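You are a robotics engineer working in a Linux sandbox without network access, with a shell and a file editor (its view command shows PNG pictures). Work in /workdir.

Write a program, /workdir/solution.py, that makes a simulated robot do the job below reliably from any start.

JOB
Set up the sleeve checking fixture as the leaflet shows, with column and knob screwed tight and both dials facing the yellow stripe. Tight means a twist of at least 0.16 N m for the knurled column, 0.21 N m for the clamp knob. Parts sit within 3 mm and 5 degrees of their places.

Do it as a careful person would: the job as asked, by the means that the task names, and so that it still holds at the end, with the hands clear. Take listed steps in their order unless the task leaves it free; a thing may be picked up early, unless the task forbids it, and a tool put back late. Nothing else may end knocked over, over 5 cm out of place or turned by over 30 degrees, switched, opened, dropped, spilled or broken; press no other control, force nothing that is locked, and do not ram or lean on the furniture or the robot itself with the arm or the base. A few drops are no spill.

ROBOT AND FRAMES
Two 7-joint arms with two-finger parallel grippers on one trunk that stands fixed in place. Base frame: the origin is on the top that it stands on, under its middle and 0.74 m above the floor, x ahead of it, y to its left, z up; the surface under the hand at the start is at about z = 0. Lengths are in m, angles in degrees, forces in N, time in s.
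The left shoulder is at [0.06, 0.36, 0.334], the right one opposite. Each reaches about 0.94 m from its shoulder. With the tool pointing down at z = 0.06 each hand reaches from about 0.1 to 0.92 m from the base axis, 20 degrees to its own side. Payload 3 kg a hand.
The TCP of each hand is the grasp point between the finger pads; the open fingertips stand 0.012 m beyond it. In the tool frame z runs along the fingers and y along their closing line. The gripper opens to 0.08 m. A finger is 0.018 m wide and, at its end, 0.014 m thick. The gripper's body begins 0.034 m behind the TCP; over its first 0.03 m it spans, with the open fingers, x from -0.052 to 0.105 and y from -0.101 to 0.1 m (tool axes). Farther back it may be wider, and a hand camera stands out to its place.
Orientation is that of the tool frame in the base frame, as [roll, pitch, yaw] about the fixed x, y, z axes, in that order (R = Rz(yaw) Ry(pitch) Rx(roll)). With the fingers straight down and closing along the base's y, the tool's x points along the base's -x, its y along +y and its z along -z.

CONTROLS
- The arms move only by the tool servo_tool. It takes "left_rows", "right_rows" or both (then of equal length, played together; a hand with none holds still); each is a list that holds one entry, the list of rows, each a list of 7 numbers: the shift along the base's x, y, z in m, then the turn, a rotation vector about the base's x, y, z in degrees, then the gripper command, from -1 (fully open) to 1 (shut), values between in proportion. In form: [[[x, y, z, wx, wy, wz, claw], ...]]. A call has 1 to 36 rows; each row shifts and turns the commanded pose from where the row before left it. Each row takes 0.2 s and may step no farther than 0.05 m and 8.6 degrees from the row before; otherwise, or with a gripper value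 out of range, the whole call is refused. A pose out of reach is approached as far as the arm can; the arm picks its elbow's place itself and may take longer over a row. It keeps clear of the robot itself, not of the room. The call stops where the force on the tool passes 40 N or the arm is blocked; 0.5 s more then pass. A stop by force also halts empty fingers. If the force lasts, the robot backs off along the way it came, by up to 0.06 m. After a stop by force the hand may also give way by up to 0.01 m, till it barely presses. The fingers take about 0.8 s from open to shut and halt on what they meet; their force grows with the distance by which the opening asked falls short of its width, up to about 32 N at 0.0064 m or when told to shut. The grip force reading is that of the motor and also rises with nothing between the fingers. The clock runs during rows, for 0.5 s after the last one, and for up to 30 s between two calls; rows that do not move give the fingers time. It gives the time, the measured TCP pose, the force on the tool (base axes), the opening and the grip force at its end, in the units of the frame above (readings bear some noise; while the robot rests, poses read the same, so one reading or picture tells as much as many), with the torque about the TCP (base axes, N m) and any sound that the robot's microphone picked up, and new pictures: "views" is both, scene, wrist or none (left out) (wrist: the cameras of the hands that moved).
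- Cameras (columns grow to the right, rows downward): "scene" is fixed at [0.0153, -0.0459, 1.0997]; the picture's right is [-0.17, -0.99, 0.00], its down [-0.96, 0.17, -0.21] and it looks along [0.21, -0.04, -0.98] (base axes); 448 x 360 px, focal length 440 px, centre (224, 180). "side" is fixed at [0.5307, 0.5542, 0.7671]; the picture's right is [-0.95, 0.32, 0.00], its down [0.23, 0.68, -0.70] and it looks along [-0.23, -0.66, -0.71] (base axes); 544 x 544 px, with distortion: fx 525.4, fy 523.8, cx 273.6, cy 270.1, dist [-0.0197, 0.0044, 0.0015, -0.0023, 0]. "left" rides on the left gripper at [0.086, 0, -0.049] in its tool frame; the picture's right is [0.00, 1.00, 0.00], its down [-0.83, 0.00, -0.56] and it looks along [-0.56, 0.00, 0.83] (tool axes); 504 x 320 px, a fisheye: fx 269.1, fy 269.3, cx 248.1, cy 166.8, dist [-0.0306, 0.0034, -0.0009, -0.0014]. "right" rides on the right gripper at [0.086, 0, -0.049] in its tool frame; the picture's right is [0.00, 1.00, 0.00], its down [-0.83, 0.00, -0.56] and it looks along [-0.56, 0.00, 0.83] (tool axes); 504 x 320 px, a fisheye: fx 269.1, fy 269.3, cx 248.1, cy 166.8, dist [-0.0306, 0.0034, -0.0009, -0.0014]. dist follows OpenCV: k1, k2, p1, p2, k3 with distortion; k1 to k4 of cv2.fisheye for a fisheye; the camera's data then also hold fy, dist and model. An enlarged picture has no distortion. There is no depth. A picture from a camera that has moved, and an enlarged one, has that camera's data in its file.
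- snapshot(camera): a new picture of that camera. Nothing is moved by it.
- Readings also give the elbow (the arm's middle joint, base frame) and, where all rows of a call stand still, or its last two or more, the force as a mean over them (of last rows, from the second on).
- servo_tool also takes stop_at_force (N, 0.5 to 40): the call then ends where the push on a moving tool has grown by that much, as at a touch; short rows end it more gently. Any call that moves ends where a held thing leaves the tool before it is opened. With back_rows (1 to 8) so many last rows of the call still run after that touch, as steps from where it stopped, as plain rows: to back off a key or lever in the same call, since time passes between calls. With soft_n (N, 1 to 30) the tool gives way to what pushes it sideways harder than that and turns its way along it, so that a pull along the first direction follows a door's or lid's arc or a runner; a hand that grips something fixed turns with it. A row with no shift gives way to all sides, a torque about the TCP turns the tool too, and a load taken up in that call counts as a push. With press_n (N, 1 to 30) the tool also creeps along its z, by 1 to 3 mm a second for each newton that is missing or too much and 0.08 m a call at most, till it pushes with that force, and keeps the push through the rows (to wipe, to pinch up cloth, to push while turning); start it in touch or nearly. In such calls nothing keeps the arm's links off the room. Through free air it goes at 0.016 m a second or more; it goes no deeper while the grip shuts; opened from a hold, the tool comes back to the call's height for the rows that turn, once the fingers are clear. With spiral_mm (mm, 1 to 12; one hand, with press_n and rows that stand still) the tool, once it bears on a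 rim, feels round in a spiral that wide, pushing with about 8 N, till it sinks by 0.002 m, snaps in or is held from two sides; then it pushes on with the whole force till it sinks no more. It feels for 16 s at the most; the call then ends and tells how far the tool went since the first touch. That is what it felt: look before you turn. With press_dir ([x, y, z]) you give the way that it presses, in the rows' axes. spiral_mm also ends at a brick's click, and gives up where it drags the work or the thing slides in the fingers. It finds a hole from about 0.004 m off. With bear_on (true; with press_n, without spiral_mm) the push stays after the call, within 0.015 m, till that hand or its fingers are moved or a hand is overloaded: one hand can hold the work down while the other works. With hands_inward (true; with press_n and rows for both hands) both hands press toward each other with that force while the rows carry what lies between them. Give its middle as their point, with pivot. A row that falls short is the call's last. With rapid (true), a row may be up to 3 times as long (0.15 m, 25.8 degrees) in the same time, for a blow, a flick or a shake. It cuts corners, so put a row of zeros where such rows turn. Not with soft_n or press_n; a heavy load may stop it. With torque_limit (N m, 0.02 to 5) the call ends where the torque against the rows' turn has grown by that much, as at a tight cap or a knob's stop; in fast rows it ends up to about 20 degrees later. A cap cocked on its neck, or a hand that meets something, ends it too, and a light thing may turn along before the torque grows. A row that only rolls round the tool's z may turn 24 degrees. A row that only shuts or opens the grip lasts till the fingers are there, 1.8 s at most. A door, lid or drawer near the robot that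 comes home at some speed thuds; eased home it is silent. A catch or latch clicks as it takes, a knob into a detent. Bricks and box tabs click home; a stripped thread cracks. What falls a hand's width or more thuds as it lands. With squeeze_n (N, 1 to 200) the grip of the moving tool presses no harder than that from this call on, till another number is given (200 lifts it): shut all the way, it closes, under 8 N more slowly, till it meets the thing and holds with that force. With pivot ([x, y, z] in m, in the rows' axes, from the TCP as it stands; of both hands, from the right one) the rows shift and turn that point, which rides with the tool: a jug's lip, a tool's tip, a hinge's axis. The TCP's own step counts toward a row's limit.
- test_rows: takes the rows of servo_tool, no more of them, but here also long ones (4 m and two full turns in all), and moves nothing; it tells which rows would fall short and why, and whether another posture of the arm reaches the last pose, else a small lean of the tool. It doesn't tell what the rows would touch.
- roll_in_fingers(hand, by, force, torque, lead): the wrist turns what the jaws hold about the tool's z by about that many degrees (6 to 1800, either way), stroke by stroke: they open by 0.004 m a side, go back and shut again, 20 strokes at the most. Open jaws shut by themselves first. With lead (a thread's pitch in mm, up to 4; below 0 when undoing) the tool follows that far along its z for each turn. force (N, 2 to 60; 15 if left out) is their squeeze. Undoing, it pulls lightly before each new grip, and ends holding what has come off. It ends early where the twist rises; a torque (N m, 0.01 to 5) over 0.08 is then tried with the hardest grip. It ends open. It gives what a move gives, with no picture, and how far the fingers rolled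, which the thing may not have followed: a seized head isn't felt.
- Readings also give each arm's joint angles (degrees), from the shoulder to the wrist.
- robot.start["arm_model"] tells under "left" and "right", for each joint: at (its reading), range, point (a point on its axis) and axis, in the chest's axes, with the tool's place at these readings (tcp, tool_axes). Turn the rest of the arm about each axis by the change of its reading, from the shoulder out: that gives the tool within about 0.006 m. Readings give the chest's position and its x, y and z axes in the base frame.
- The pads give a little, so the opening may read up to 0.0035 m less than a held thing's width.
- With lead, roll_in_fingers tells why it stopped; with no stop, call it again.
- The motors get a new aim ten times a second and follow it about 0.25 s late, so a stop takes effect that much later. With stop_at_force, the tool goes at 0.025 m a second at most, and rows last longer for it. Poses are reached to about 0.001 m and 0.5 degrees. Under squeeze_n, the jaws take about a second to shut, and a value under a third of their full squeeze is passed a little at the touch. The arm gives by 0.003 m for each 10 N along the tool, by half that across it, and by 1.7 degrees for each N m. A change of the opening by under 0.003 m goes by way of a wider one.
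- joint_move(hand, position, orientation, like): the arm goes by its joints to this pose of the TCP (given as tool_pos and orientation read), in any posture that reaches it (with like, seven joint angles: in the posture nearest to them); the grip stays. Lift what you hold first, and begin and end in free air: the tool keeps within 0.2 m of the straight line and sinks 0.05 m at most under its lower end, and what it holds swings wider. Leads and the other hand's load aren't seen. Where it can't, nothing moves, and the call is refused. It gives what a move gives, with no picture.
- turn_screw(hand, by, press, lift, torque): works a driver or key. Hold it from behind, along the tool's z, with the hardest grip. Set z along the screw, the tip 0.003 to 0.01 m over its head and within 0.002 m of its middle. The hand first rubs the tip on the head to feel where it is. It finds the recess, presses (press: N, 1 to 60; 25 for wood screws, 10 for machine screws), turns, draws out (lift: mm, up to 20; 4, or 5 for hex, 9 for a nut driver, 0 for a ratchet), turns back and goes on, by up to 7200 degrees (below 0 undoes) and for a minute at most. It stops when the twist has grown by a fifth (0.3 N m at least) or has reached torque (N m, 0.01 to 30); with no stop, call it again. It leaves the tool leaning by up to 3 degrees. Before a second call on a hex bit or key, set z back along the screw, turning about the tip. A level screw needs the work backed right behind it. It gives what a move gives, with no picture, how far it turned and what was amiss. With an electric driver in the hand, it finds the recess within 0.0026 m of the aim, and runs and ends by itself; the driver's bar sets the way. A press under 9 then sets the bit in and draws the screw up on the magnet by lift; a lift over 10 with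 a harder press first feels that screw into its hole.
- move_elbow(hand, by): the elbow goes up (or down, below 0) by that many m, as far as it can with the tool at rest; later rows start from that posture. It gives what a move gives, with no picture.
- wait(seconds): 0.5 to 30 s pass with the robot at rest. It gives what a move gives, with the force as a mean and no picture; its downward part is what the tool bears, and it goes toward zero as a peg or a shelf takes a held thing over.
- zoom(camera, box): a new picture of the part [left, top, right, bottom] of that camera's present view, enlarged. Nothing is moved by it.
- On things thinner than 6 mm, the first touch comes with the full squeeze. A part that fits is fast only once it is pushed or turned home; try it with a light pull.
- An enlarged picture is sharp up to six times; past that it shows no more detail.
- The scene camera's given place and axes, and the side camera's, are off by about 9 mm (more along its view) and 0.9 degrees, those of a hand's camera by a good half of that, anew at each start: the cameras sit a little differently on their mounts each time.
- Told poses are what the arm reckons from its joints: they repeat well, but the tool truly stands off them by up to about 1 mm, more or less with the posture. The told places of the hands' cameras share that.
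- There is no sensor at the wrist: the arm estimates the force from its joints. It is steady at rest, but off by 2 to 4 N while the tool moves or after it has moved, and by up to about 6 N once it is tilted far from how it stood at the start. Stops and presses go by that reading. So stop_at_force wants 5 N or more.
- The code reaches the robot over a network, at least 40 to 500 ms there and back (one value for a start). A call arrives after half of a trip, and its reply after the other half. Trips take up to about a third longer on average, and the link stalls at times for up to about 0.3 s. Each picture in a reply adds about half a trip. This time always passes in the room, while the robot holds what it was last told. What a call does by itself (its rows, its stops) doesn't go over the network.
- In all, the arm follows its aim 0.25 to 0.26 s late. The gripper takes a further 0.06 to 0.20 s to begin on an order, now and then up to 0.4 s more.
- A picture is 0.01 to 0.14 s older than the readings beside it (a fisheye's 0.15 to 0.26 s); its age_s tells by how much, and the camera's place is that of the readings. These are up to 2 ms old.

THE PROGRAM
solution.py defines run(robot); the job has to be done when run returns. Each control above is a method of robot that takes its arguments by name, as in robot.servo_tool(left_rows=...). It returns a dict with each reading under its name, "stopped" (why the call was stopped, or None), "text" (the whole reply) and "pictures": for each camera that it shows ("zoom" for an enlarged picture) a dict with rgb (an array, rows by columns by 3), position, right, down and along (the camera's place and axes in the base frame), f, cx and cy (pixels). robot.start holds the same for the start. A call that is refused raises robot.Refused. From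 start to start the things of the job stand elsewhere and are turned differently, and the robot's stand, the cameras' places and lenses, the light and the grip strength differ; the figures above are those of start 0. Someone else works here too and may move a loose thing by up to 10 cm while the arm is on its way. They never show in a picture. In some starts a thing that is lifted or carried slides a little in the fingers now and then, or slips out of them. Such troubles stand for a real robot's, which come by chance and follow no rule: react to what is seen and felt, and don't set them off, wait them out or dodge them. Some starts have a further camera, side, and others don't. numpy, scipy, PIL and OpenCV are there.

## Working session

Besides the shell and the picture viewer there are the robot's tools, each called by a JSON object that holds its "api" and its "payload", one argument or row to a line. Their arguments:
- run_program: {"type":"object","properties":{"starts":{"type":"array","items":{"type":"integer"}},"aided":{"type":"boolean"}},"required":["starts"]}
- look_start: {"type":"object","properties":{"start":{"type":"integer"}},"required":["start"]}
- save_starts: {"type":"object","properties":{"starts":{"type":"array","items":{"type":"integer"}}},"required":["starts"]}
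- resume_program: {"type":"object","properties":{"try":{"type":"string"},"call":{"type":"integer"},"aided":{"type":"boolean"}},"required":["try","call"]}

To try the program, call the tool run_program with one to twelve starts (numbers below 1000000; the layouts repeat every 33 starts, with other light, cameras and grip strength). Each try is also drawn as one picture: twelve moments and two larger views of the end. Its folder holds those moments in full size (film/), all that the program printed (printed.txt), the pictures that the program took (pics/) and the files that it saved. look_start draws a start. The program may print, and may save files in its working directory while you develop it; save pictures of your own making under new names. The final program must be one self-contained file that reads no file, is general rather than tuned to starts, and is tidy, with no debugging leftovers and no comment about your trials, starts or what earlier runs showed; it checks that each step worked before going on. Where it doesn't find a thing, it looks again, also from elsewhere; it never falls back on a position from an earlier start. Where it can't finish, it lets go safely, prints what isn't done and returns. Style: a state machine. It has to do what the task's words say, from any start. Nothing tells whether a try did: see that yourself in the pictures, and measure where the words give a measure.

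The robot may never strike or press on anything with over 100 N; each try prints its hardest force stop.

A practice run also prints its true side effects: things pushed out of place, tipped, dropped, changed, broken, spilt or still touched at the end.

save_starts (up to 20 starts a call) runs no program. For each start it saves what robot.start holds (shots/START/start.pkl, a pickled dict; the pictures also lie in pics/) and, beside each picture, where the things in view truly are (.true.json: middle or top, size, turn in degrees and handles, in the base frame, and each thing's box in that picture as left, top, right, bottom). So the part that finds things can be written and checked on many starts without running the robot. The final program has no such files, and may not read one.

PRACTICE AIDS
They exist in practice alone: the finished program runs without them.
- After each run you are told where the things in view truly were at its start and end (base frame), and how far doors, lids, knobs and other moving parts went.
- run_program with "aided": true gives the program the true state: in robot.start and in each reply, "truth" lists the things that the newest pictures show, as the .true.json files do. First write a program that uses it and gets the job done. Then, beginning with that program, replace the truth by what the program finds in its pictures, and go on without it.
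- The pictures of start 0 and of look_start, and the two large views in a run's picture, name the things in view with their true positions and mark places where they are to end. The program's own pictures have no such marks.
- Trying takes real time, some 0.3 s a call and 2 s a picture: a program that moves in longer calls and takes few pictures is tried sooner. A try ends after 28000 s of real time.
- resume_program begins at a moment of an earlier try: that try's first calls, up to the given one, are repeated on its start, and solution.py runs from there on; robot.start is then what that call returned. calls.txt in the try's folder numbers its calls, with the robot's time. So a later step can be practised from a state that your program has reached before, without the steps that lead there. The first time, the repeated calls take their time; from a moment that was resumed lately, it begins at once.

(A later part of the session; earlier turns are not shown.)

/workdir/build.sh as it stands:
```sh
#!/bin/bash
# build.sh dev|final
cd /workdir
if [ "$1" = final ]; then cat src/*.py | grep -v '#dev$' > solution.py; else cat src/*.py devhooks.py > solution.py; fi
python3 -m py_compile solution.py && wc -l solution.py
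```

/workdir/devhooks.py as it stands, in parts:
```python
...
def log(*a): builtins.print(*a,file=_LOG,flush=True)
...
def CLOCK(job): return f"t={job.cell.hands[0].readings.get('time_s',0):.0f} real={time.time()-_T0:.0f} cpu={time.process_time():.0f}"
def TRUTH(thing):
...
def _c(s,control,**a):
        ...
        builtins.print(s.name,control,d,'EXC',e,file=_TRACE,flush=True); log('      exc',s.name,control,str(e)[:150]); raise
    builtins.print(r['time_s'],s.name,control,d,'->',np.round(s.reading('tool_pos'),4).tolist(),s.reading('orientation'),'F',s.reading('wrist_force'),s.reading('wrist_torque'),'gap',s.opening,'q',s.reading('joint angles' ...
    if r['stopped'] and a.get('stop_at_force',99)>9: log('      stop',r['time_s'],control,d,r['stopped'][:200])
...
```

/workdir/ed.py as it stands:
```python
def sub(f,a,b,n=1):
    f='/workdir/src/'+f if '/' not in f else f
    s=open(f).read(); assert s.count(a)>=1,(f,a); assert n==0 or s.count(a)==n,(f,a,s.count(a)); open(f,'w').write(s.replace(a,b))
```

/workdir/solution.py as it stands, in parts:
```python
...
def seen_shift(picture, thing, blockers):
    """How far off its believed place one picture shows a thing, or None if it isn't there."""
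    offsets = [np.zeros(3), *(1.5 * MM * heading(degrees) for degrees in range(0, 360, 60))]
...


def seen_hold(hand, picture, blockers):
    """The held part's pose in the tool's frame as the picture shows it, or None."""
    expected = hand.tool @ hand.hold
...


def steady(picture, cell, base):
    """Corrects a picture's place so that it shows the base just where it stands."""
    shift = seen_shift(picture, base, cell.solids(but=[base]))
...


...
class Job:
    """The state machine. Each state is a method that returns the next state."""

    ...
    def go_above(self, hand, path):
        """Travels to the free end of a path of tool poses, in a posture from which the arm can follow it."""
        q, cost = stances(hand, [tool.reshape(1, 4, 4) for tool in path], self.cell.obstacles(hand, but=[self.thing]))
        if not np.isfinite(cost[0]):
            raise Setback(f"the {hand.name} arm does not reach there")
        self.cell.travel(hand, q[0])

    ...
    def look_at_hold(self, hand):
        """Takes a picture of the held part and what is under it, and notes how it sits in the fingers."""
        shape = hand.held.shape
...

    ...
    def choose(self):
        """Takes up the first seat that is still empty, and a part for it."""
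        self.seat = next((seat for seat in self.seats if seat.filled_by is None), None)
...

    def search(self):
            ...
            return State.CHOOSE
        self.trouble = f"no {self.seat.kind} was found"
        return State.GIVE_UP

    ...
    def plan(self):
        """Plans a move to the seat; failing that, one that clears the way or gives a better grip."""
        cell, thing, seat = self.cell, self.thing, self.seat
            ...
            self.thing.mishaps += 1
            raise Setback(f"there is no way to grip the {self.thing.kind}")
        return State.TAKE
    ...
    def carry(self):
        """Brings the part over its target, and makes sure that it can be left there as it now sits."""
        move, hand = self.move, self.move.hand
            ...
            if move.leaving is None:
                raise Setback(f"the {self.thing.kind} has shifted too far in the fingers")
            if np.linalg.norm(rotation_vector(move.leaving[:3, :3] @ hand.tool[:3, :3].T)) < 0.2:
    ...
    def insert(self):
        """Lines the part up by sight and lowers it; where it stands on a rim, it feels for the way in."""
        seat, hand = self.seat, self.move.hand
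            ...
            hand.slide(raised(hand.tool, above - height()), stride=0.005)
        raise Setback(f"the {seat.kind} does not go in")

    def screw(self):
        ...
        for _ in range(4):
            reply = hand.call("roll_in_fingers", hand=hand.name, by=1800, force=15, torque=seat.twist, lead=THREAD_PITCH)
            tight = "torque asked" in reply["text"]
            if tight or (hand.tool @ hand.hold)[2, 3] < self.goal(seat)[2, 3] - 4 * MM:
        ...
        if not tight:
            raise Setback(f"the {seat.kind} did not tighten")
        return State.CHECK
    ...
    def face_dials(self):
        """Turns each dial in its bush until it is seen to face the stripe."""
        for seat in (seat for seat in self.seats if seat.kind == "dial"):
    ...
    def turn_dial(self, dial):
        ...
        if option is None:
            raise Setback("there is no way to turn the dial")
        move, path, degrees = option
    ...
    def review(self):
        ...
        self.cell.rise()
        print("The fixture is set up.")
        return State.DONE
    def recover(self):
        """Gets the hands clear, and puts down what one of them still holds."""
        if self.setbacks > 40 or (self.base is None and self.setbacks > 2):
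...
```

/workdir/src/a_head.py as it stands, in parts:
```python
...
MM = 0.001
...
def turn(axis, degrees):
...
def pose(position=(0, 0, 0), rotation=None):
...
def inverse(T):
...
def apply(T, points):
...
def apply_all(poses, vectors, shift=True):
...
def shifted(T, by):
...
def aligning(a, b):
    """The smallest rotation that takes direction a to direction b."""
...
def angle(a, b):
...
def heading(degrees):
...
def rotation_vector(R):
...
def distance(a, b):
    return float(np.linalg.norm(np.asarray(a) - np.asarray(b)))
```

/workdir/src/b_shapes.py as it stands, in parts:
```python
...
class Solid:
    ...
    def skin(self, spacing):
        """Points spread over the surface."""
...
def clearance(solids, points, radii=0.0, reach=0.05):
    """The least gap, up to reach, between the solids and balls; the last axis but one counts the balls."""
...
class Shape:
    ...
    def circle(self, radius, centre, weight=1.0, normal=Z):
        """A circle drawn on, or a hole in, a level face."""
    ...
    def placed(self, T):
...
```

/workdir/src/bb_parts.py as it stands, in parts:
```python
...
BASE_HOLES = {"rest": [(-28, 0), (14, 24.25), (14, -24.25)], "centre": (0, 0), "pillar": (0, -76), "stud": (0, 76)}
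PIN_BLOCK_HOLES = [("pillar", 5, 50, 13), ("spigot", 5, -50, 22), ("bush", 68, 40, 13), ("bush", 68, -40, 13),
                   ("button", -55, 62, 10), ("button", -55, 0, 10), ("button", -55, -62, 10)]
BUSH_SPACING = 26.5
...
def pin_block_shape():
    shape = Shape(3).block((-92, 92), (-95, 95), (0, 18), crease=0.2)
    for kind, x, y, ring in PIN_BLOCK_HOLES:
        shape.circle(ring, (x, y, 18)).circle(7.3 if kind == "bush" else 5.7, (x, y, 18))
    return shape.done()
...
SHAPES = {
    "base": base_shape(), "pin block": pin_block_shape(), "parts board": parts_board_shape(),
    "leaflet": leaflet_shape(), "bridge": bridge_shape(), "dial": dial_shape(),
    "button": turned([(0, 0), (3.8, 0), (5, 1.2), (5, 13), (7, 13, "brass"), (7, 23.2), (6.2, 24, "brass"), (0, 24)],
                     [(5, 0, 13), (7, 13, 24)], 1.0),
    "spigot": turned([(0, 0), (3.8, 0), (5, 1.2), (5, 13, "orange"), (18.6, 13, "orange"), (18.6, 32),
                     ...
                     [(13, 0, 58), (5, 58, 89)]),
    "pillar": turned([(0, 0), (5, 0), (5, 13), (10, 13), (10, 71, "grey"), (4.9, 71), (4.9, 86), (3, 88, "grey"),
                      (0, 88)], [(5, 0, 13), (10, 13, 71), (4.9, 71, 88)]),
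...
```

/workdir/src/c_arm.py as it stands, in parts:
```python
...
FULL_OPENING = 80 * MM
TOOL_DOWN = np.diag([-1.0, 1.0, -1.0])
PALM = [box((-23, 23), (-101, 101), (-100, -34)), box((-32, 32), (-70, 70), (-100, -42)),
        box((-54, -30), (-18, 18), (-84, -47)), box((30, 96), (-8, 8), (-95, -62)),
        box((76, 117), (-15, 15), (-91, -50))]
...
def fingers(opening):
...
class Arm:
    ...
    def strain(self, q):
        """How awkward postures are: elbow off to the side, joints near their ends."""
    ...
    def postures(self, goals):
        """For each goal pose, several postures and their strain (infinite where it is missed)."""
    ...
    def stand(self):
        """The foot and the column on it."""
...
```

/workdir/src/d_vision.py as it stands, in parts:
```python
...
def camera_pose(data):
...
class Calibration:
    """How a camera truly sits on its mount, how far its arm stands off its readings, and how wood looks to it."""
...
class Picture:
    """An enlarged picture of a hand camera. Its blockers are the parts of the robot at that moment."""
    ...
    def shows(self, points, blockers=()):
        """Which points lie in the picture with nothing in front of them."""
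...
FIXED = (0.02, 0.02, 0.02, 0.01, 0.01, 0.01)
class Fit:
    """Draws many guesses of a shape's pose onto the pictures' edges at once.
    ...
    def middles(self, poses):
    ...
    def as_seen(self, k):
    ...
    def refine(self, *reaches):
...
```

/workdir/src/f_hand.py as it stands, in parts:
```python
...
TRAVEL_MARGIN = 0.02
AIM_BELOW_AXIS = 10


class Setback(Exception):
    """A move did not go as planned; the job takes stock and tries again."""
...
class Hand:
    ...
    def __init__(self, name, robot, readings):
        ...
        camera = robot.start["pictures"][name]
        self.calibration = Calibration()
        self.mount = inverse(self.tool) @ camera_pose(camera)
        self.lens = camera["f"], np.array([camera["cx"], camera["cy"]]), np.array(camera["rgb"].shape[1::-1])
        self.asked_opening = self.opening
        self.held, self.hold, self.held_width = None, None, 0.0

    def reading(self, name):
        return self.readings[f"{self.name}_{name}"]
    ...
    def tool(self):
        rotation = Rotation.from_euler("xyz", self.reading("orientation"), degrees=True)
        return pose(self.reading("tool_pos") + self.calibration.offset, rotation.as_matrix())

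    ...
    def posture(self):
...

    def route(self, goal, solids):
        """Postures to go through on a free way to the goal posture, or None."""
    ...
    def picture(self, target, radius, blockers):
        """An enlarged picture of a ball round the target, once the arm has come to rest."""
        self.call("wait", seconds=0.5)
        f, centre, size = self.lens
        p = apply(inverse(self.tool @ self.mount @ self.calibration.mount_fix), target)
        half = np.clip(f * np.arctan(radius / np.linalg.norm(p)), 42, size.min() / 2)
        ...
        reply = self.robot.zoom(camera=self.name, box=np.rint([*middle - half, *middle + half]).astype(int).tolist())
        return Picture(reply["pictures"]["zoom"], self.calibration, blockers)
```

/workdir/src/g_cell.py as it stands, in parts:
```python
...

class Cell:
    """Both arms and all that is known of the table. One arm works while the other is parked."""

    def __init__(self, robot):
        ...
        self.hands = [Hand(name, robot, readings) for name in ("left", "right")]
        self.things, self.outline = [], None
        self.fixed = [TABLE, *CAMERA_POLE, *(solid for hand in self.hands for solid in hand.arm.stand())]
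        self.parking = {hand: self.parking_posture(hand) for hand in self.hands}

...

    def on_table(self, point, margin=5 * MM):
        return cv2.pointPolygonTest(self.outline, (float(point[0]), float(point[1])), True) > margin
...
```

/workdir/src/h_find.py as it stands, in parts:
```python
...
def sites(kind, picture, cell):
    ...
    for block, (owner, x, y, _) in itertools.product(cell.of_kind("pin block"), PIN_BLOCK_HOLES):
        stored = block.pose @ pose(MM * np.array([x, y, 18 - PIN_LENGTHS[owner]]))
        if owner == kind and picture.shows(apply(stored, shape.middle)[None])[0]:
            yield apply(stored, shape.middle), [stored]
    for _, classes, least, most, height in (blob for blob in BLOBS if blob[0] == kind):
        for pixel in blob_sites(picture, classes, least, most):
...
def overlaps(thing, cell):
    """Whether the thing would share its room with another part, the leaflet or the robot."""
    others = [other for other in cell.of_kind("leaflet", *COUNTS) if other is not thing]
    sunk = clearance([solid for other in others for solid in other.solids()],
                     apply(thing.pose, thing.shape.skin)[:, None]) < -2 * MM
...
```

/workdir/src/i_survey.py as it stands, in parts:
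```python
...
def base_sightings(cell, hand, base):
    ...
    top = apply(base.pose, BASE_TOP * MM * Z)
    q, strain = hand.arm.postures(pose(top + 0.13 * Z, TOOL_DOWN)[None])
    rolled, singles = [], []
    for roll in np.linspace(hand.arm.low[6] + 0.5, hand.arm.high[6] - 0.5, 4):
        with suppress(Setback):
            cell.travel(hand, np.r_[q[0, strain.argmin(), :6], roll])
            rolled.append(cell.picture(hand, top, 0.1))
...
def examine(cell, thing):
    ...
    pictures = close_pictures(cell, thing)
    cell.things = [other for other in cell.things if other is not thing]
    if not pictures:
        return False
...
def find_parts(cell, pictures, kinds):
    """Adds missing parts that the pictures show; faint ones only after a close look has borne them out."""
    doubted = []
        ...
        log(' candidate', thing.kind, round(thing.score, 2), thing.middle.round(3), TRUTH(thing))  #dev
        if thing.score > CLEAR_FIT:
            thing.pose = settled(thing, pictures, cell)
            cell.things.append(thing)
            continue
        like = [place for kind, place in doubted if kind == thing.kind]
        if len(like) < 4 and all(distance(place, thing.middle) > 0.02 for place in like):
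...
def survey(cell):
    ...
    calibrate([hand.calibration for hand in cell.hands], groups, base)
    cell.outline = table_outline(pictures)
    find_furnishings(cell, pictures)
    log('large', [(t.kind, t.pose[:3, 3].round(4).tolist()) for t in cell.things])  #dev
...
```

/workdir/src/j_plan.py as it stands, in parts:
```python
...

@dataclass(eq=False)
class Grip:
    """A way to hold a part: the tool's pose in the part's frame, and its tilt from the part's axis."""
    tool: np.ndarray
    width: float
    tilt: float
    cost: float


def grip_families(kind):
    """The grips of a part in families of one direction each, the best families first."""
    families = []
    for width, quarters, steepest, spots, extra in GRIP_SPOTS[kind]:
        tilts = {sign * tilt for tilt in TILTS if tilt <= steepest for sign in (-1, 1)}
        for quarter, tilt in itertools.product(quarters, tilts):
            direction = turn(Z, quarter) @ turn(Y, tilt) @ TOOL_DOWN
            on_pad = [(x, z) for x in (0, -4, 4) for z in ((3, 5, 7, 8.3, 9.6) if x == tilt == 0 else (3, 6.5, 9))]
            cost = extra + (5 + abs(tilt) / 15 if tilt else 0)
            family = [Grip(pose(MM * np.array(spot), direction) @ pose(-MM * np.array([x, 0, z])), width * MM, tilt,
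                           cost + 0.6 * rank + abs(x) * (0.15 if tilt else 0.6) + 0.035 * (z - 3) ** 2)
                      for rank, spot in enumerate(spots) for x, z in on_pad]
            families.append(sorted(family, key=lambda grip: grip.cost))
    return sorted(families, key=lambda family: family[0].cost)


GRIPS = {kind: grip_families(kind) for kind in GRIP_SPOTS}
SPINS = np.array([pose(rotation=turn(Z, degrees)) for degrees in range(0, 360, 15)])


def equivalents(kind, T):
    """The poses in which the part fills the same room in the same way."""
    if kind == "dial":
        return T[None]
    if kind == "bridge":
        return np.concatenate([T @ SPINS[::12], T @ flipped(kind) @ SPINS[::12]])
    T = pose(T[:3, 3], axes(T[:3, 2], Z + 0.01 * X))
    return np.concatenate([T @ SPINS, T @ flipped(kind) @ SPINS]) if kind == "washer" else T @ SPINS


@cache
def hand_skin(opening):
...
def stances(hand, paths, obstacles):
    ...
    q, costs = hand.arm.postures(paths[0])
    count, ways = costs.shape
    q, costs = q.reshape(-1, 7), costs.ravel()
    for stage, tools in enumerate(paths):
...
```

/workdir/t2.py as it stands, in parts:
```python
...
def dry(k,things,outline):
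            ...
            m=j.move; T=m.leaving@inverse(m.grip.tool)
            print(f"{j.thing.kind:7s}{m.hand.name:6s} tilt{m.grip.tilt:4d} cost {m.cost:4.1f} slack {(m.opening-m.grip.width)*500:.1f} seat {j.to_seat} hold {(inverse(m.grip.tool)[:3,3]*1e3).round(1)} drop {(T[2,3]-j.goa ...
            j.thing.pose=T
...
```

```bash
cd /workdir && python3 - <<'E'
from ed import sub
sub('bb_parts.py','''(-95, 95), (0, 18), crease=0.2)''','''(-95, 95), (0, PIN_BLOCK_TOP), crease=0.2)''')
sub('bb_parts.py','''        shape.circle(ring, (x, y, 18)).circle(7.3 if kind == "bush" else 5.7, (x, y, 18))''','''        shape.circle(ring, (x, y, PIN_BLOCK_TOP)).circle(7.3 if kind == "bush" else 5.7, (x, y, PIN_BLOCK_TOP))''')
sub('bb_parts.py','PIN_BLOCK_HOLES = [','PIN_BLOCK_TOP = 19\nPIN_BLOCK_HOLES = [')
sub('bb_parts.py','(4.9, 86), (3, 88, "grey")','(4.9, 85), (3.1, 88, "grey")')
sub('h_find.py','18 - PIN_LENGTHS[owner]','PIN_BLOCK_TOP - PIN_LENGTHS[owner]')

# ---- hand
sub('f_hand.py','''AIM_BELOW_AXIS = 10
''','''AIM_BELOW_AXIS = 10
CAMERA_ON_TOOL = MM * np.array([86, 0, -49])
HAND_CORNERS = np.vstack([solid.skin(25 * MM) for solid in PALM + fingers(FULL_OPENING / 2)])
''')
sub('f_hand.py','''        self.calibration = Calibration()
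        self.mount = inverse(self.tool) @ camera_pose(camera)
''','''        self.calibration, self.drift = Calibration(), np.zeros(3)
        self.mount = pose(CAMERA_ON_TOOL, self.tool[:3, :3].T @ camera_pose(camera)[:3, :3])
''')
sub('f_hand.py','''        self.held, self.hold, self.held_width = None, None, 0.0
''','''        self.held, self.hold, self.held_width = None, None, 0.0
        self.stands, self.shunned = [], []
''')
sub('f_hand.py','self.reading("tool_pos") + self.calibration.offset, rotation','self.reading("tool_pos") + self.calibration.offset + self.drift, rotation')
sub('f_hand.py','''        return Picture(reply["pictures"]["zoom"], self.calibration, blockers)''','''        picture = Picture(reply["pictures"]["zoom"], self.calibration, blockers)
        self.drift += picture.told[:3, 3] + self.calibration.offset - apply(self.tool, CAMERA_ON_TOOL)
        return picture''')
sub('f_hand.py','''        """An enlarged picture of a ball round the target, once the arm has come to rest."""''','''        """An enlarged picture of a ball round the target, once the arm has come to rest.

        The camera's told place also corrects the tool's, which drifts a little with the posture.
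        """''')
sub('f_hand.py','''    def route(self, goal, solids):''','''    def reluctance(self, tools):
        """A cost for tool poses close to the arms' stands, or like one at which something went wrong."""
        gaps = clearance(self.stands, apply_all(tools, HAND_CORNERS), reach=35 * MM)
        costs = np.where(gaps > 12 * MM, 400 * (35 * MM - gaps), np.inf)
        for T in self.shunned:
            alike = np.einsum("nij,ij->n", tools[:, :3, :3], T[:3, :3]) > 1 + 2 * np.cos(np.radians(20))
            costs += 6 * (alike & (np.linalg.norm(tools[:, :3, 3] - T[:3, 3], axis=1) < 0.02))
        return costs

    def route(self, goal, solids):''')
sub('j_plan.py','''    count, ways = costs.shape
    q, costs = q.reshape(-1, 7), costs.ravel()''','''    count, ways = costs.shape
    q, costs = q.reshape(-1, 7), (costs + hand.reluctance(paths[0])[:, None]).ravel()''')

# ---- cell and seats
sub('g_cell.py','''class Cell:
''','''@dataclass(eq=False)
class Seat:
    """A part's place on the base, in mm: how deep it goes onto what receives it, and how far it may fall home."""
    kind: str
    place: tuple
    receiver: str
    depth: float
    drop: float = 0.0
    twist: float = 0.0
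    pose: np.ndarray | None = None
    filled_by: Thing | None = None
    tries: int = 0

    def height_of(self, thing):
        """How far above its home a part is that has entered this seat; infinite if it hasn't."""
        off = thing.middle - apply(self.pose, thing.shape.middle)
        lean = angle(thing.pose[:3, 2], Z)
        entered = (thing.kind == self.kind and np.linalg.norm(off[:2]) < 4 * MM and -3 < off[2] / MM < self.depth
                   and (min(lean, 180 - lean) if self.kind in ("bridge", "washer") else lean) < 8)
        return off[2] if entered else np.inf


def seats_on(base):
    """The seats in the leaflet's order."""
    stud, bushes = BASE_HOLES["stud"], (BUSH_SPACING, -BUSH_SPACING)
    seats = [*(Seat("button", (*hole, 9), "base", 13, 7.5) for hole in BASE_HOLES["rest"]),
             Seat("spigot", (*BASE_HOLES["centre"], 9), "base", 13, 4.5),
             Seat("column", (*stud, 22), "base", 14, twist=0.24),
             Seat("pillar", (*BASE_HOLES["pillar"], 9), "base", 13, 1.5),
             Seat("sleeve", (0, 0, 33), "spigot", 10, 3),
             Seat("bridge", (0, 0, 80), "column", 31, 3),
             Seat("washer", (*stud, 92), "column", 19, 9),
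             Seat("knob", (*stud, 100), "column", 11, twist=0.3),
             *(Seat("bush", (0, y, 81), "bridge", 11, 4.5) for y in bushes),
             *(Seat("dial", (0, y, 64), "bush", 37, 9) for y in bushes)]
    for seat in seats:
        seat.pose = base.pose @ pose(MM * np.array(seat.place))
    return seats


class Cell:
''')
sub('g_cell.py','''        self.things, self.outline = [], None
        self.fixed = [TABLE, *CAMERA_POLE, *(solid for hand in self.hands for solid in hand.arm.stand())]
''','''        self.things, self.seats, self.outline = [], [], None
        stands = [solid for hand in self.hands for solid in hand.arm.stand()]
        self.fixed = [TABLE, *CAMERA_POLE, *stands]
        for hand in self.hands:
            hand.stands = stands
''')
sub('g_cell.py','''    def on_table(self''','''    def open_seats(self, kind):
        return [seat for seat in self.seats if seat.kind == kind and seat.filled_by is None]

    def forget(self, thing):
        self.things = [other for other in self.things if other is not thing]

    def on_table(self''')
sub('h_find.py','''    for _, classes, least, most, height in (blob''','''    for seat in cell.open_seats(kind):
        if picture.shows(apply(seat.pose, shape.middle)[None])[0] and cell.of_kind(seat.receiver)[0].in_place:
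            yield apply(seat.pose, shape.middle), [seat.pose, shifted(seat.pose, Z * seat.depth * MM / 2)]
    for _, classes, least, most, height in (blob'''.replace(" and cell.of_kind(seat.receiver)[0].in_place"," and seat.tries"))
sub('h_find.py','''    others = [other for other in cell.of_kind("leaflet", *COUNTS) if other is not thing]
''','''    entered = any(np.isfinite(seat.height_of(thing)) for seat in cell.open_seats(thing.kind))
    others = [other for other in cell.of_kind("leaflet", *COUNTS) if other is not thing and not (entered and other.fitted)]
''')
sub('i_survey.py','''    q, strain = hand.arm.postures(pose(top + 0.13 * Z, TOOL_DOWN)[None])
''','''    q, strain = hand.arm.postures(pose(top + 0.13 * Z, TOOL_DOWN) @ SPINS[::4])
''')
sub('i_survey.py','q[0, strain.argmin(), :6]','q.reshape(-1, 7)[strain.argmin(), :6]')
sub('j_plan.py','''SPINS = np.array([pose(rotation=turn(Z, degrees)) for degrees in range(0, 360, 15)])
''','')
sub('a_head.py','''    return float(np.linalg.norm(np.asarray(a) - np.asarray(b)))
''','''    return float(np.linalg.norm(np.asarray(a) - np.asarray(b)))


def upright(T):
    return pose(T[:3, 3], aligning(T[:3, 2], Z) @ T[:3, :3])


SPINS = np.array([pose(rotation=turn(Z, degrees)) for degrees in range(0, 360, 15)])
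''')
sub('i_survey.py','''    cell.things = [other for other in cell.things if other is not thing]
''','''    cell.forget(thing)
''')
sub('i_survey.py','''    """Adds missing parts that the pictures show; faint ones only after a close look has borne them out."""''','''    """Adds the missing parts that the pictures show and a close look bears out."""''')
sub('i_survey.py','''        if thing.score > CLEAR_FIT:
            thing.pose = settled(thing, pictures, cell)
            cell.things.append(thing)
            continue
''','')
sub('i_survey.py','''    cell.outline = table_outline(pictures)
''','''    cell.seats, cell.outline = seats_on(base), table_outline(pictures)
''')
E
cat > src/k_job.py <<'E'


# ---------------------------------------------------------------- close checks

def seen_shift(picture, thing, blockers):
    """How far off its believed place one picture shows a thing, or None if it isn't there."""
    offsets = [np.zeros(3), *(1.5 * MM * heading(degrees) for degrees in range(0, 360, 60))]
    fit = Fit(thing.shape, [shifted(thing.pose, offset) for offset in offsets], [picture], blockers,
              (0.5, 0.5, 0.02, 1, 1, 1.5) if thing.shape.loose else FIXED, samples=400)
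    fit.guesses[:] = thing.pose
    fit.refine(2.5, 1.2, 0.5).keep(1, 3.5 * MM)
    shift = fit.middles(fit.as_seen(0))[0] - thing.middle
    log('    shift', thing.kind, (shift * 1e3).round(1), round(fit.score[0], 2), picture.n)  #dev
    return shift if fit.score[0] > FAINT_FIT else None


def seen_hold(hand, picture, blockers):
    """The held part's pose in the tool's frame as the picture shows it, or None."""
    expected = hand.tool @ hand.hold
    guesses = [hand.tool @ pose((x * MM, 0, z * MM), turn(Y, degrees)) @ hand.hold
               for x, z, degrees in itertools.product((-4, 0, 4), (-3, 0, 3, 7), (-24, -12, -5, 0, 5, 12, 24))]
    fit = Fit(hand.held.shape, guesses, [picture], blockers, (3, 0.3, 3, 1, 15, 1.5), hand.tool[:3, :3], 80)
    fit.refine(2.5, 1.2).keep(8)
    fit.guesses[:], fit.samples = expected, 400
    fit.refine(0.8, 0.4).keep(1)
    hold = inverse(hand.tool) @ fit.as_seen(0)[0]
    log('    hold', hand.held.kind, ((apply(hold, hand.held.shape.middle) - apply(hand.hold, hand.held.shape.middle)) * 1e3).round(1), np.degrees(rotation_vector(hold[:3, :3] @ hand.hold[:3, :3].T)).round(1), round(fit.score[0], 2), picture.n, round(hand.opening * 1e3, 1))  #dev
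    return hold if fit.score[0] > FAINT_FIT else None


def seen_in_seat(seat, thing, pictures, blockers):
    """The part's pose as the pictures show it in or over its seat, or None."""
    home = pose(seat.pose[:3, 3], upright(thing.pose)[:3, :3]) if seat.kind == "dial" else seat.pose
    fit = Fit(thing.shape, [raised(home, height * MM) for height in (0, 2, 4, 6, 8, 11)], pictures, blockers,
              (0.7, 0.7, 6, 2, 2, 15 if seat.kind == "dial" else 1), samples=300)
    fit.refine(2, 1, 0.5).keep(1)
    log('    seated', seat.kind, ((fit.middles(fit.poses)[0] - apply(home, thing.shape.middle)) * 1e3).round(1), round(angle(fit.poses[0][:3, 2], Z), 1), round(fit.score[0], 2), fit.edge_scores()[1].round(2), [p.n for p in pictures], TRUTH(thing))  #dev
    return fit.poses[0] if fit.score[0] > FAINT_FIT else None


def is_home(seat, T):
    middle, lean = SHAPES[seat.kind].middle, angle(T[:3, 2], Z)
    return distance(apply(T, middle), apply(seat.pose, middle)) < 2.2 * MM and min(lean, 180 - lean) < 4


def steady(picture, cell, base):
    """Corrects a picture's place so that it shows the base just where it stands."""
    shift = seen_shift(picture, base, cell.solids(but=[base]))
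    if shift is not None:
        picture.correction, picture.doubt = picture.correction - shift, 0.3 * MM


# ---------------------------------------------------------------- the job

THREAD_PITCH = 1.5
TRIES_PER_SEAT = 14
MOST_SETBACKS = 40


class State(Enum):
    SURVEY = auto()
    CHOOSE = auto()
    SEARCH = auto()
    EXAMINE = auto()
    PLAN = auto()
    TAKE = auto()
    CARRY = auto()
    SET_DOWN = auto()
    INSERT = auto()
    SCREW = auto()
    CHECK = auto()
    FACE_DIALS = auto()
    REVIEW = auto()
    RECOVER = auto()
    GIVE_UP = auto()
    DONE = auto()


class Job:
    """The state machine. Each state is a method that returns the next state."""

    def __init__(self, robot):
        self.robot, self.cell = robot, Cell(robot)
        self.base = self.seat = self.thing = self.move = None
        self.to_seat = False
        self.last_seen = {}
        self.setbacks = 0
        self.trouble = "too many tries failed"

    def run(self):
        state = State.SURVEY
        while state is not State.DONE:
            log(state.name, self.thing and self.thing.kind, CLOCK(self))  #dev
            try:
                state = getattr(self, state.name.lower())()
            except (Setback, self.robot.Refused) as setback:
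                self.trouble, self.setbacks = str(setback), self.setbacks + 1
                log('   !!', state.name, str(setback)[:150])  #dev
                if isinstance(setback, Slip):
                    self.cell.forget(setback.thing)
                    self.last_seen[setback.thing.kind] = setback.place
                state = State.DONE if state is State.GIVE_UP else State.RECOVER

    # ---- helpers

    def seat_site(self, ignoring=()):
        seat, cell = self.seat, self.cell
        poses = seat.pose @ SPINS if seat.kind == "dial" else equivalents(seat.kind, seat.pose)
        if seat.kind == "bridge":
            poses = poses[:2]
        return Site(SHAPES[seat.kind], poses, cell.solids(but=[self.thing, *ignoring]) + cell.bounds(),
                    depth=seat.depth * MM, drop=seat.drop * MM)

    def go_above(self, hand, path):
        """Travels to the free end of a path of tool poses, in a posture from which the arm can follow it."""
        q, cost = stances(hand, [tool.reshape(1, 4, 4) for tool in path], self.cell.obstacles(hand, but=[self.thing]))
        if not np.isfinite(cost[0]):
            raise Setback(f"the {hand.name} arm does not reach there")
        self.cell.travel(hand, q[0])

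    def withdraw(self, hand):
        hand.slide(hovering(hand.tool, hand.carried_balls(), 0.045), stride=0.02)

    def let_go(self, hand):
        thing, hand.held = hand.held, None
        thing.pose = hand.tool @ hand.hold
        hand.set_opening(hand.held_width + 6 * MM)
        self.withdraw(hand)

    def close_on(self, thing, move, path, squeeze=200):
        """Goes down the path and shuts the fingers on the part; False if that fails."""
        hand = move.hand
        hand.shunned.append(move.taking)
        self.go_above(hand, path)
        hand.set_opening(move.opening)
        hand.creep(backed_off(move.taking))
        picture = self.cell.picture(hand, thing.middle, thing.shape.radius + 0.015)
        shift = seen_shift(picture, thing, self.cell.solids(but=[thing]))
        if shift is not None:
            taking = shifted(move.taking, shift * [1, 1, 0])
            hand.slide(backed_off(taking, 0.8 * STAND_OFF))
            hand.slide(taking, stop_at_force=10)
            if hand.at(taking):
                hand.set_opening(0.0, squeeze_n=squeeze)
                log('    closed', round(hand.opening * 1e3, 1), np.round(hand.reading('wrist_force'), 1))  #dev
                if -4 * MM < hand.opening - move.grip.width < 2 * MM:
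                    hand.shunned.pop()
                    return True
                hand.set_opening(move.opening)
            log('    missed', ((inverse(taking) @ hand.tool)[:3, 3] * 1e3).round(1))  #dev
            hand.slide(backed_off(taking), stride=0.015)
        self.withdraw(hand)
        return False

    def look_at_hold(self, hand):
        """Takes a picture of the held part and what is under it, and notes how it sits in the fingers."""
        shape = hand.held.shape
        picture = self.cell.picture(hand, apply(hand.tool @ hand.hold, shape.middle) - 0.012 * Z, shape.radius + 0.03)
        hold = seen_hold(hand, picture, self.cell.solids())
        if hold is not None:
            hand.hold = hold
        return picture

    def confirm(self, seat, thing, least_views=1):
        """Looks at a seat from up to three sides, and notes whether the part is home in it."""
        middle, pictures = apply(seat.pose, thing.shape.middle), []
        for view in range(1, 4):
            picture = self.cell.look(middle, max(0.07, thing.shape.radius + 0.02), 0.27, (42, 54, 66), pictures, thing)
            if picture:
                steady(picture, self.cell, self.base)
                pictures.append(picture)
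            if pictures and view >= least_views:
                seen = seen_in_seat(seat, thing, pictures, self.cell.solids(but=[thing]))
                if seen is not None and is_home(seat, seen):
                    return self.fill(seat, thing, seen)
        seat.filled_by, thing.fitted = None, False
        return False

    @staticmethod
    def fill(seat, thing, seen):
        thing.pose = pose(seat.pose[:3, 3], upright(seen)[:3, :3]) if seat.kind == "dial" else seat.pose
        seat.filled_by, thing.fitted = thing, True
        return True

    def on_thread(self):
        return bool(self.seat.twist and np.isfinite(self.seat.height_of(self.thing)))

    # ---- states

    def survey(self):
        self.cell.rise()
        self.base = survey(self.cell)
        return State.CHOOSE

    def choose(self):
        """Takes up the first seat that is still empty, and a part for it."""
        self.seat = next((seat for seat in self.cell.seats if seat.filled_by is None), None)
        if self.seat is None:
            return State.FACE_DIALS
        self.seat.tries += 1
        if self.seat.tries > TRIES_PER_SEAT:
            return State.GIVE_UP
        parts = [thing for thing in self.cell.loose_parts() if thing.kind == self.seat.kind]
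        if not parts:
            return State.SEARCH
        self.thing = min(parts, key=lambda thing: distance(thing.middle, self.seat.pose[:3, 3]) + 0.3 * thing.mishaps)
        return State.EXAMINE

    def search(self):
        if search(self.cell, self.seat.kind, self.last_seen.get(self.seat.kind)):
            return State.CHOOSE
        self.trouble = f"no {self.seat.kind} was found"
        return State.GIVE_UP

    def examine(self):
        thing, seat, place = self.thing, self.seat, self.thing.middle
        if not examine(self.cell, thing):
            self.last_seen[thing.kind] = place
            find_parts(self.cell, list(filter(None, [overview(self.cell, place * [1, 1, 0])])), [thing.kind])
            return State.CHOOSE
        if not seat.twist and np.isfinite(seat.height_of(thing)) and is_home(seat, thing.pose):
            self.fill(seat, thing, thing.pose)
            return State.CHOOSE
        return State.PLAN

    def plan(self):
        """Plans a move to the seat; failing that, one that clears the way or gives a better grip."""
        cell, thing, seat = self.cell, self.thing, self.seat
        loose = cell.loose_parts()
        in_the_way = in_contact(thing, thing.pose, loose, (0.008, 0.02, 0.04), -2.5 * MM)
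        if not in_the_way and thing.kind == seat.kind:
            in_the_way = in_contact(thing, seat.pose, loose, (0.0, 0.02, 0.04), 1 * MM)
            families = GRIPS[thing.kind]
            if seat.twist:
                families = [[grip for grip in families[0] if abs(grip.tool[0, 3]) < 0.1 * MM]]

            def to_seat(*ignoring):
                return plan_move(cell, thing, taking_site(cell, thing, ignoring), self.seat_site(ignoring), families,
                                 ignoring)

            self.move, self.to_seat = None if in_the_way else to_seat(), True
            if self.move:
                return State.TAKE
            near = [other for other in loose if other is not thing and min(
                distance(other.middle, thing.middle), distance(other.middle, seat.pose[:3, 3])) < 0.16]
            if not in_the_way and near and to_seat(*near):
                in_the_way = [other for other in near if to_seat(other)] or near
        if in_the_way:
            self.thing = min(in_the_way, key=lambda other: other.mishaps)
            self.thing.mishaps += 1
            if self.thing.mishaps < 4:
                return State.EXAMINE
        self.move, self.to_seat = None if self.on_thread() else plan_setting_down(cell, self.thing), False
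        if self.move is None:
            self.thing.mishaps += 1
            seat.tries += 2
            raise Setback(f"there is no way to grip the {self.thing.kind}")
        return State.TAKE

    def take(self):
        move, thing, hand = self.move, self.thing, self.move.hand
        log('    plan', hand.name, 'tilt', move.grip.tilt, 'cost', round(move.cost, 1), 'open', round((move.opening - move.grip.width) * 500, 1), 'to_seat', self.to_seat, 'pad', (inverse(move.grip.tool)[:3, 3] * 1e3).round(1), 'leave', move.leaving[:3, 3].round(4))  #dev
        if not self.close_on(thing, move, taking_site(self.cell, thing).path(move.taking, move.grip)):
            thing.mishaps += 1
            return State.CHOOSE
        hand.hold, hand.held_width = inverse(move.grip.tool), move.grip.width
        if self.on_thread():
            return State.SCREW
        hand.held = thing
        hand.slide(raised(hand.tool, 0.02), stride=0.005)
        self.withdraw(hand)
        return State.CARRY

    def carry(self):
        """Brings the part over its target, and makes sure that it can be left there as it now sits."""
        move, hand = self.move, self.move.hand
        for _ in range(2):
            grip = Grip(inverse(hand.hold), hand.held_width, 0.0, 0.0)
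            self.go_above(hand, move.target.path(move.leaving, grip))
            self.look_at_hold(hand)
            move.leaving = plan_leaving(self.cell, hand, move.target)
            if move.leaving is None:
                raise Setback(f"the {self.thing.kind} has shifted too far in the fingers")
            if np.linalg.norm(rotation_vector(move.leaving[:3, :3] @ hand.tool[:3, :3].T)) < 0.2:
                break
        return State.INSERT if self.to_seat else State.SET_DOWN

    def set_down(self):
        hand, leaving = self.move.hand, self.move.leaving
        hand.slide(pose(np.r_[leaving[:2, 3], hand.tool[2, 3]], leaving[:3, :3]))
        hand.creep(raised(leaving, 0.015))
        hand.slide(raised(leaving, -2.5 * MM), stride=0.002, stop_at_force=6)
        self.let_go(hand)
        return State.CHOOSE

    def insert(self):
        """Lines the part up by sight and lowers it; where it stands on a rim, it feels for the way in."""
        seat, hand = self.seat, self.move.hand
        home, leaving = seat.pose[:3, 3], self.move.leaving
        part = leaving @ hand.hold
        drop, above = part[2, 3] - home[2], (seat.depth + 6) * MM
        receiver = min(self.cell.of_kind(seat.receiver), key=lambda thing: distance(thing.middle, home))
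        seated = pose(home, part[:3, :3])

        def height():
            return (hand.tool @ hand.hold)[2, 3] - home[2]

        def engaged():
            return height() < (seat.depth * MM - 1.5 * MM if seat.twist else drop + 2.5 * MM)

        hand.shunned.append(leaving)
        hand.slide(pose(np.r_[leaving[:2, 3], hand.tool[2, 3]], leaving[:3, :3]))
        for _ in range(3):
            hand.creep(raised(seated @ inverse(hand.hold), above))
            shift = seen_shift(self.look_at_hold(hand), receiver,
                               self.cell.solids(but=[receiver]) + hand.held.shape.placed(hand.tool @ hand.hold))
            aim = shifted(seated, 0 * Z if shift is None else shift * [1, 1, 0]) @ inverse(hand.hold)
            hand.slide(raised(aim, above - 2 * MM), stride=0.003, twist=2)
            stopped = hand.slide(raised(aim, drop - (0 if drop > MM else 1.5 * MM)), stride=0.003, stop_at_force=9)
            log('    down', round(height() * 1e3, 1), 'drop', round(drop * 1e3, 1), bool(stopped), ((hand.tool - aim)[:2, 3] * 1e3).round(1), np.round(hand.reading('wrist_force'), 1))  #dev
            if not engaged():
                reply = hand.play([np.zeros(6)], press_n=10, spiral_mm=4, press_dir=[0, 0, -1])
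                log('    spiral', round(height() * 1e3, 1), ((hand.tool - aim)[:2, 3] * 1e3).round(1), (reply['stopped'] or '')[30:110])  #dev
            if engaged() or height() < seat.depth * MM / 2:
                hand.shunned.pop()
                if seat.twist:
                    return State.SCREW
                self.let_go(hand)
                return State.CHECK
            hand.slide(raised(hand.tool, above - height()), stride=0.005)
        raise Setback(f"the {seat.kind} does not go in")

    def screw(self):
        """Turns the part down in stages, following it by sight, until it is home and has twice borne the twist."""
        hand, seat, thing = self.move.hand, self.seat, self.thing
        thing.pose, hand.held = hand.tool @ hand.hold, None
        tight, degrees = 0, 720
        for _ in range(12):
            reply = hand.call("roll_in_fingers", hand=hand.name, by=degrees, force=15, torque=seat.twist,
                              lead=THREAD_PITCH)
            log('    roll', round(((hand.tool @ hand.hold)[2, 3] - seat.pose[2, 3]) * 1e3, 1), round(angle(hand.tool[:3, 2], -Z), 1), hand.reading('wrist_torque'), reply['stopped'], EXTRA(reply))  #dev
            picture = self.cell.picture(hand, thing.middle, thing.shape.radius + 0.03)
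            seen = seen_in_seat(seat, thing, [picture], self.cell.solids(but=[thing]))
            if seen is None:
                break
            thing.pose = raised(seat.pose, max(0.0, seen[2, 3] - seat.pose[2, 3]))
            tight = tight + 1 if "torque asked" in (reply["stopped"] or "") else 0
            if tight == 2:
                break
            turned_along = pose(thing.pose[:3, 3], upright(hand.tool @ inverse(self.move.grip.tool))[:3, :3])
            hand.slide(turned_along @ self.move.grip.tool, stride=0.003, twist=2)
        hand.set_opening(hand.held_width + 10 * MM)
        self.withdraw(hand)
        if tight < 2:
            raise Setback(f"the {seat.kind} did not tighten")
        return State.CHECK

    def check(self):
        self.confirm(self.seat, self.thing)
        return State.CHOOSE

    def face_dials(self):
        """Turns each dial in its bush until it is seen to face the stripe."""
        for seat in (seat for seat in self.cell.seats if seat.kind == "dial"):
            self.thing = dial = seat.filled_by
            if not self.confirm(seat, dial, 2):
                return State.CHOOSE
            log('    facing', round(angle(dial.pose[:3, 0], seat.pose[:3, 0]), 1))  #dev
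            if angle(dial.pose[:3, 0], seat.pose[:3, 0]) > 2.5:
                seat.tries += 1
                if seat.tries > TRIES_PER_SEAT:
                    return State.GIVE_UP
                self.turn_dial(dial)
                return State.FACE_DIALS
        return State.REVIEW

    def turn_dial(self, dial):
        option = plan_turning(self.cell, dial, self.base.pose[:3, :3])
        if option is None:
            raise Setback("there is no way to turn the dial")
        move, path, degrees = option
        hand = move.hand
        log('    turn', hand.name, round(degrees), round(move.cost, 1))  #dev
        if self.close_on(dial, move, path, squeeze=12):
            count = int(abs(degrees) / 6) + 1
            for done in range(0, count, 36):
                hand.play([np.r_[0, 0, 0, 0, 0, degrees / count]] * min(36, count - done))
            dial.pose = pose(dial.pose[:3, 3], upright(hand.tool @ inverse(move.grip.tool))[:3, :3])
            hand.set_opening(move.grip.width + 6 * MM)
            self.withdraw(hand)

    def review(self):
        """Makes sure that what the bridge doesn't lock in is still home, and takes the hands away."""
        for seat in self.cell.seats:
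            if seat.kind in ("sleeve", "bridge", "knob") and not self.confirm(seat, seat.filled_by):
                return State.CHOOSE
        self.cell.rise()
        print("The fixture is set up.")
        return State.DONE

    def recover(self):
        """Gets the hands clear, and puts down what one of them still holds."""
        if self.setbacks > MOST_SETBACKS or (self.base is None and self.setbacks > 2):
            return State.GIVE_UP
        for hand in self.cell.hands:
            if hand.held is None and hand.asked_opening < hand.opening - 3 * MM:
                hand.set_opening(hand.opening + 8 * MM)
            if not self.cell.is_parked(hand):
                self.withdraw(hand)
            if hand.held:
                self.thing, self.to_seat = hand.held, False
                self.thing.pose = hand.tool @ hand.hold
                for site in resting_sites(self.cell, self.thing):
                    self.move.target, self.move.leaving = site, plan_leaving(self.cell, hand, site)
                    if self.move.leaving is not None:
                        return State.CARRY
                return State.GIVE_UP
        return State.CHOOSE if self.base else State.SURVEY

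    def give_up(self):
        undone = [seat.kind for seat in self.cell.seats if seat.filled_by is None]
        print(f"Not done: {', '.join(undone) or ('facing the dials' if self.base else 'anything')} ({self.trouble}).")
        for hand in self.cell.hands:
            if hand.held:
                hand.slide(raised(hand.tool, -hand.tool[2, 3]), stop_at_force=8)
                self.let_go(hand)
        self.cell.rise()
        return State.DONE


def run(robot):
    Job(robot).run()
E
cat >> devhooks.py <<'E'
def EXTRA(r): return {k:v for k,v in r.items() if not k.startswith(('left_','right_','chest','time_s','text','stopped','pictures','truth'))}
E
cat > lg.sh <<'E'
#!/bin/bash
# lg.sh run [from-pattern] : compact log
sed -n "/${2:-SURVEY}/,\$p" runs/$1/log.txt | grep -v "^CHOOSE\|^PLAN\|^CARRY\|^CHECK\|^INSERT\|^EXAMINE\|^RECOVER\|shift base\|      stop.*\(spiral\|roll_in\)" | sed -e 's/ real=.*//; s/truth err//; s/\[ */[/g; s/  */ /g' | cut -c1-${3:-170}
E
chmod +x lg.sh; sed -i 's/j.base=c.of_kind(.base.)\[0\]/&; c.seats=seats_on(j.base)/' dv.py t2.py; sed -i 's/j.goal(j.seat)/j.seat.pose/g' t2.py; ./build.sh dev && timeout 300 python3 t2.py | cut -c1-120 | head -20
```

```text
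2386 solution.py
== 0
button left   tilt   0 cost  3.0 slack 8.0 seat True hold [ 0.   0.  26.8] drop 0.0 yaw -120 0.8s
button left   tilt   0 cost  1.7 slack 8.0 seat True hold [ 0.   0.  26.8] drop -0.0 yaw 90 0.4s
button left   tilt -20 cost 10.7 slack 8.0 seat True hold [ 6.3  0.  26.4] drop 3.0 yaw -150 1.6s
spigot left   tilt   0 cost  3.4 slack 8.0 seat True hold [ 0.   0.  38.6] drop 0.0 yaw 90 1.7s
column left   tilt   0 cost  2.1 slack 8.0 seat True hold [ 0.   0.  60.3] drop -0.0 yaw 30 0.5s
pillar right  tilt   0 cost  3.3 slack 8.0 seat True hold [ 0.  0. 65.] drop -0.0 yaw -60 0.3s
sleeve right  tilt  52 cost 12.2 slack 8.0 seat True hold [-11.8   0.   15.7] drop 0.0 yaw 90 1.3s
bridge left   tilt  30 cost 16.3 slack 8.0 seat True hold [41.5 -0.  39.7] drop -0.0 yaw -0 2.5s
washer right  tilt   0 cost  2.4 slack 8.0 seat True hold [ 0.   0.  14.1] drop 0.0 yaw -60 0.4s
knob   right  tilt -20 cost  9.0 slack 8.0 seat False hold [ 3.2  0.  17.9] drop -100.0 yaw -150 0.2s
knob   right  tilt   0 cost  0.8 slack 8.0 seat True hold [ 0.   0.  14.5] drop -0.0 yaw -60 0.2s
bush   left   tilt   0 cost  2.2 slack 8.0 seat True hold [ 0.   0.  25.1] drop 0.0 yaw -45 0.6s
bush   left   tilt   0 cost  2.2 slack 8.0 seat True hold [ 0.   0.  25.1] drop 0.0 yaw -15 0.6s
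dial   left   tilt  80 cost 13.0 slack 8.0 seat True hold [-63.    0.   17.6] drop -0.0 yaw 45 0.8s
dial   right  tilt -52 cost 13.1 slack 8.0 seat True hold [46.4  0.  45.9] drop 0.0 yaw -120 0.5s
turn ('left', 30, np.float64(1.3)) 1.1
turn ('left', -135, np.float64(3.0)) 1.3
== 26
button left   tilt   0 cost  4.9 slack 8.0 seat True hold [ 4.   0.  27.5] drop -0.0 yaw 75 0.6s
```

```bash
cd /workdir && cp -r src bak/src_2230
./build.sh dev
```

```text
2386 solution.py
```

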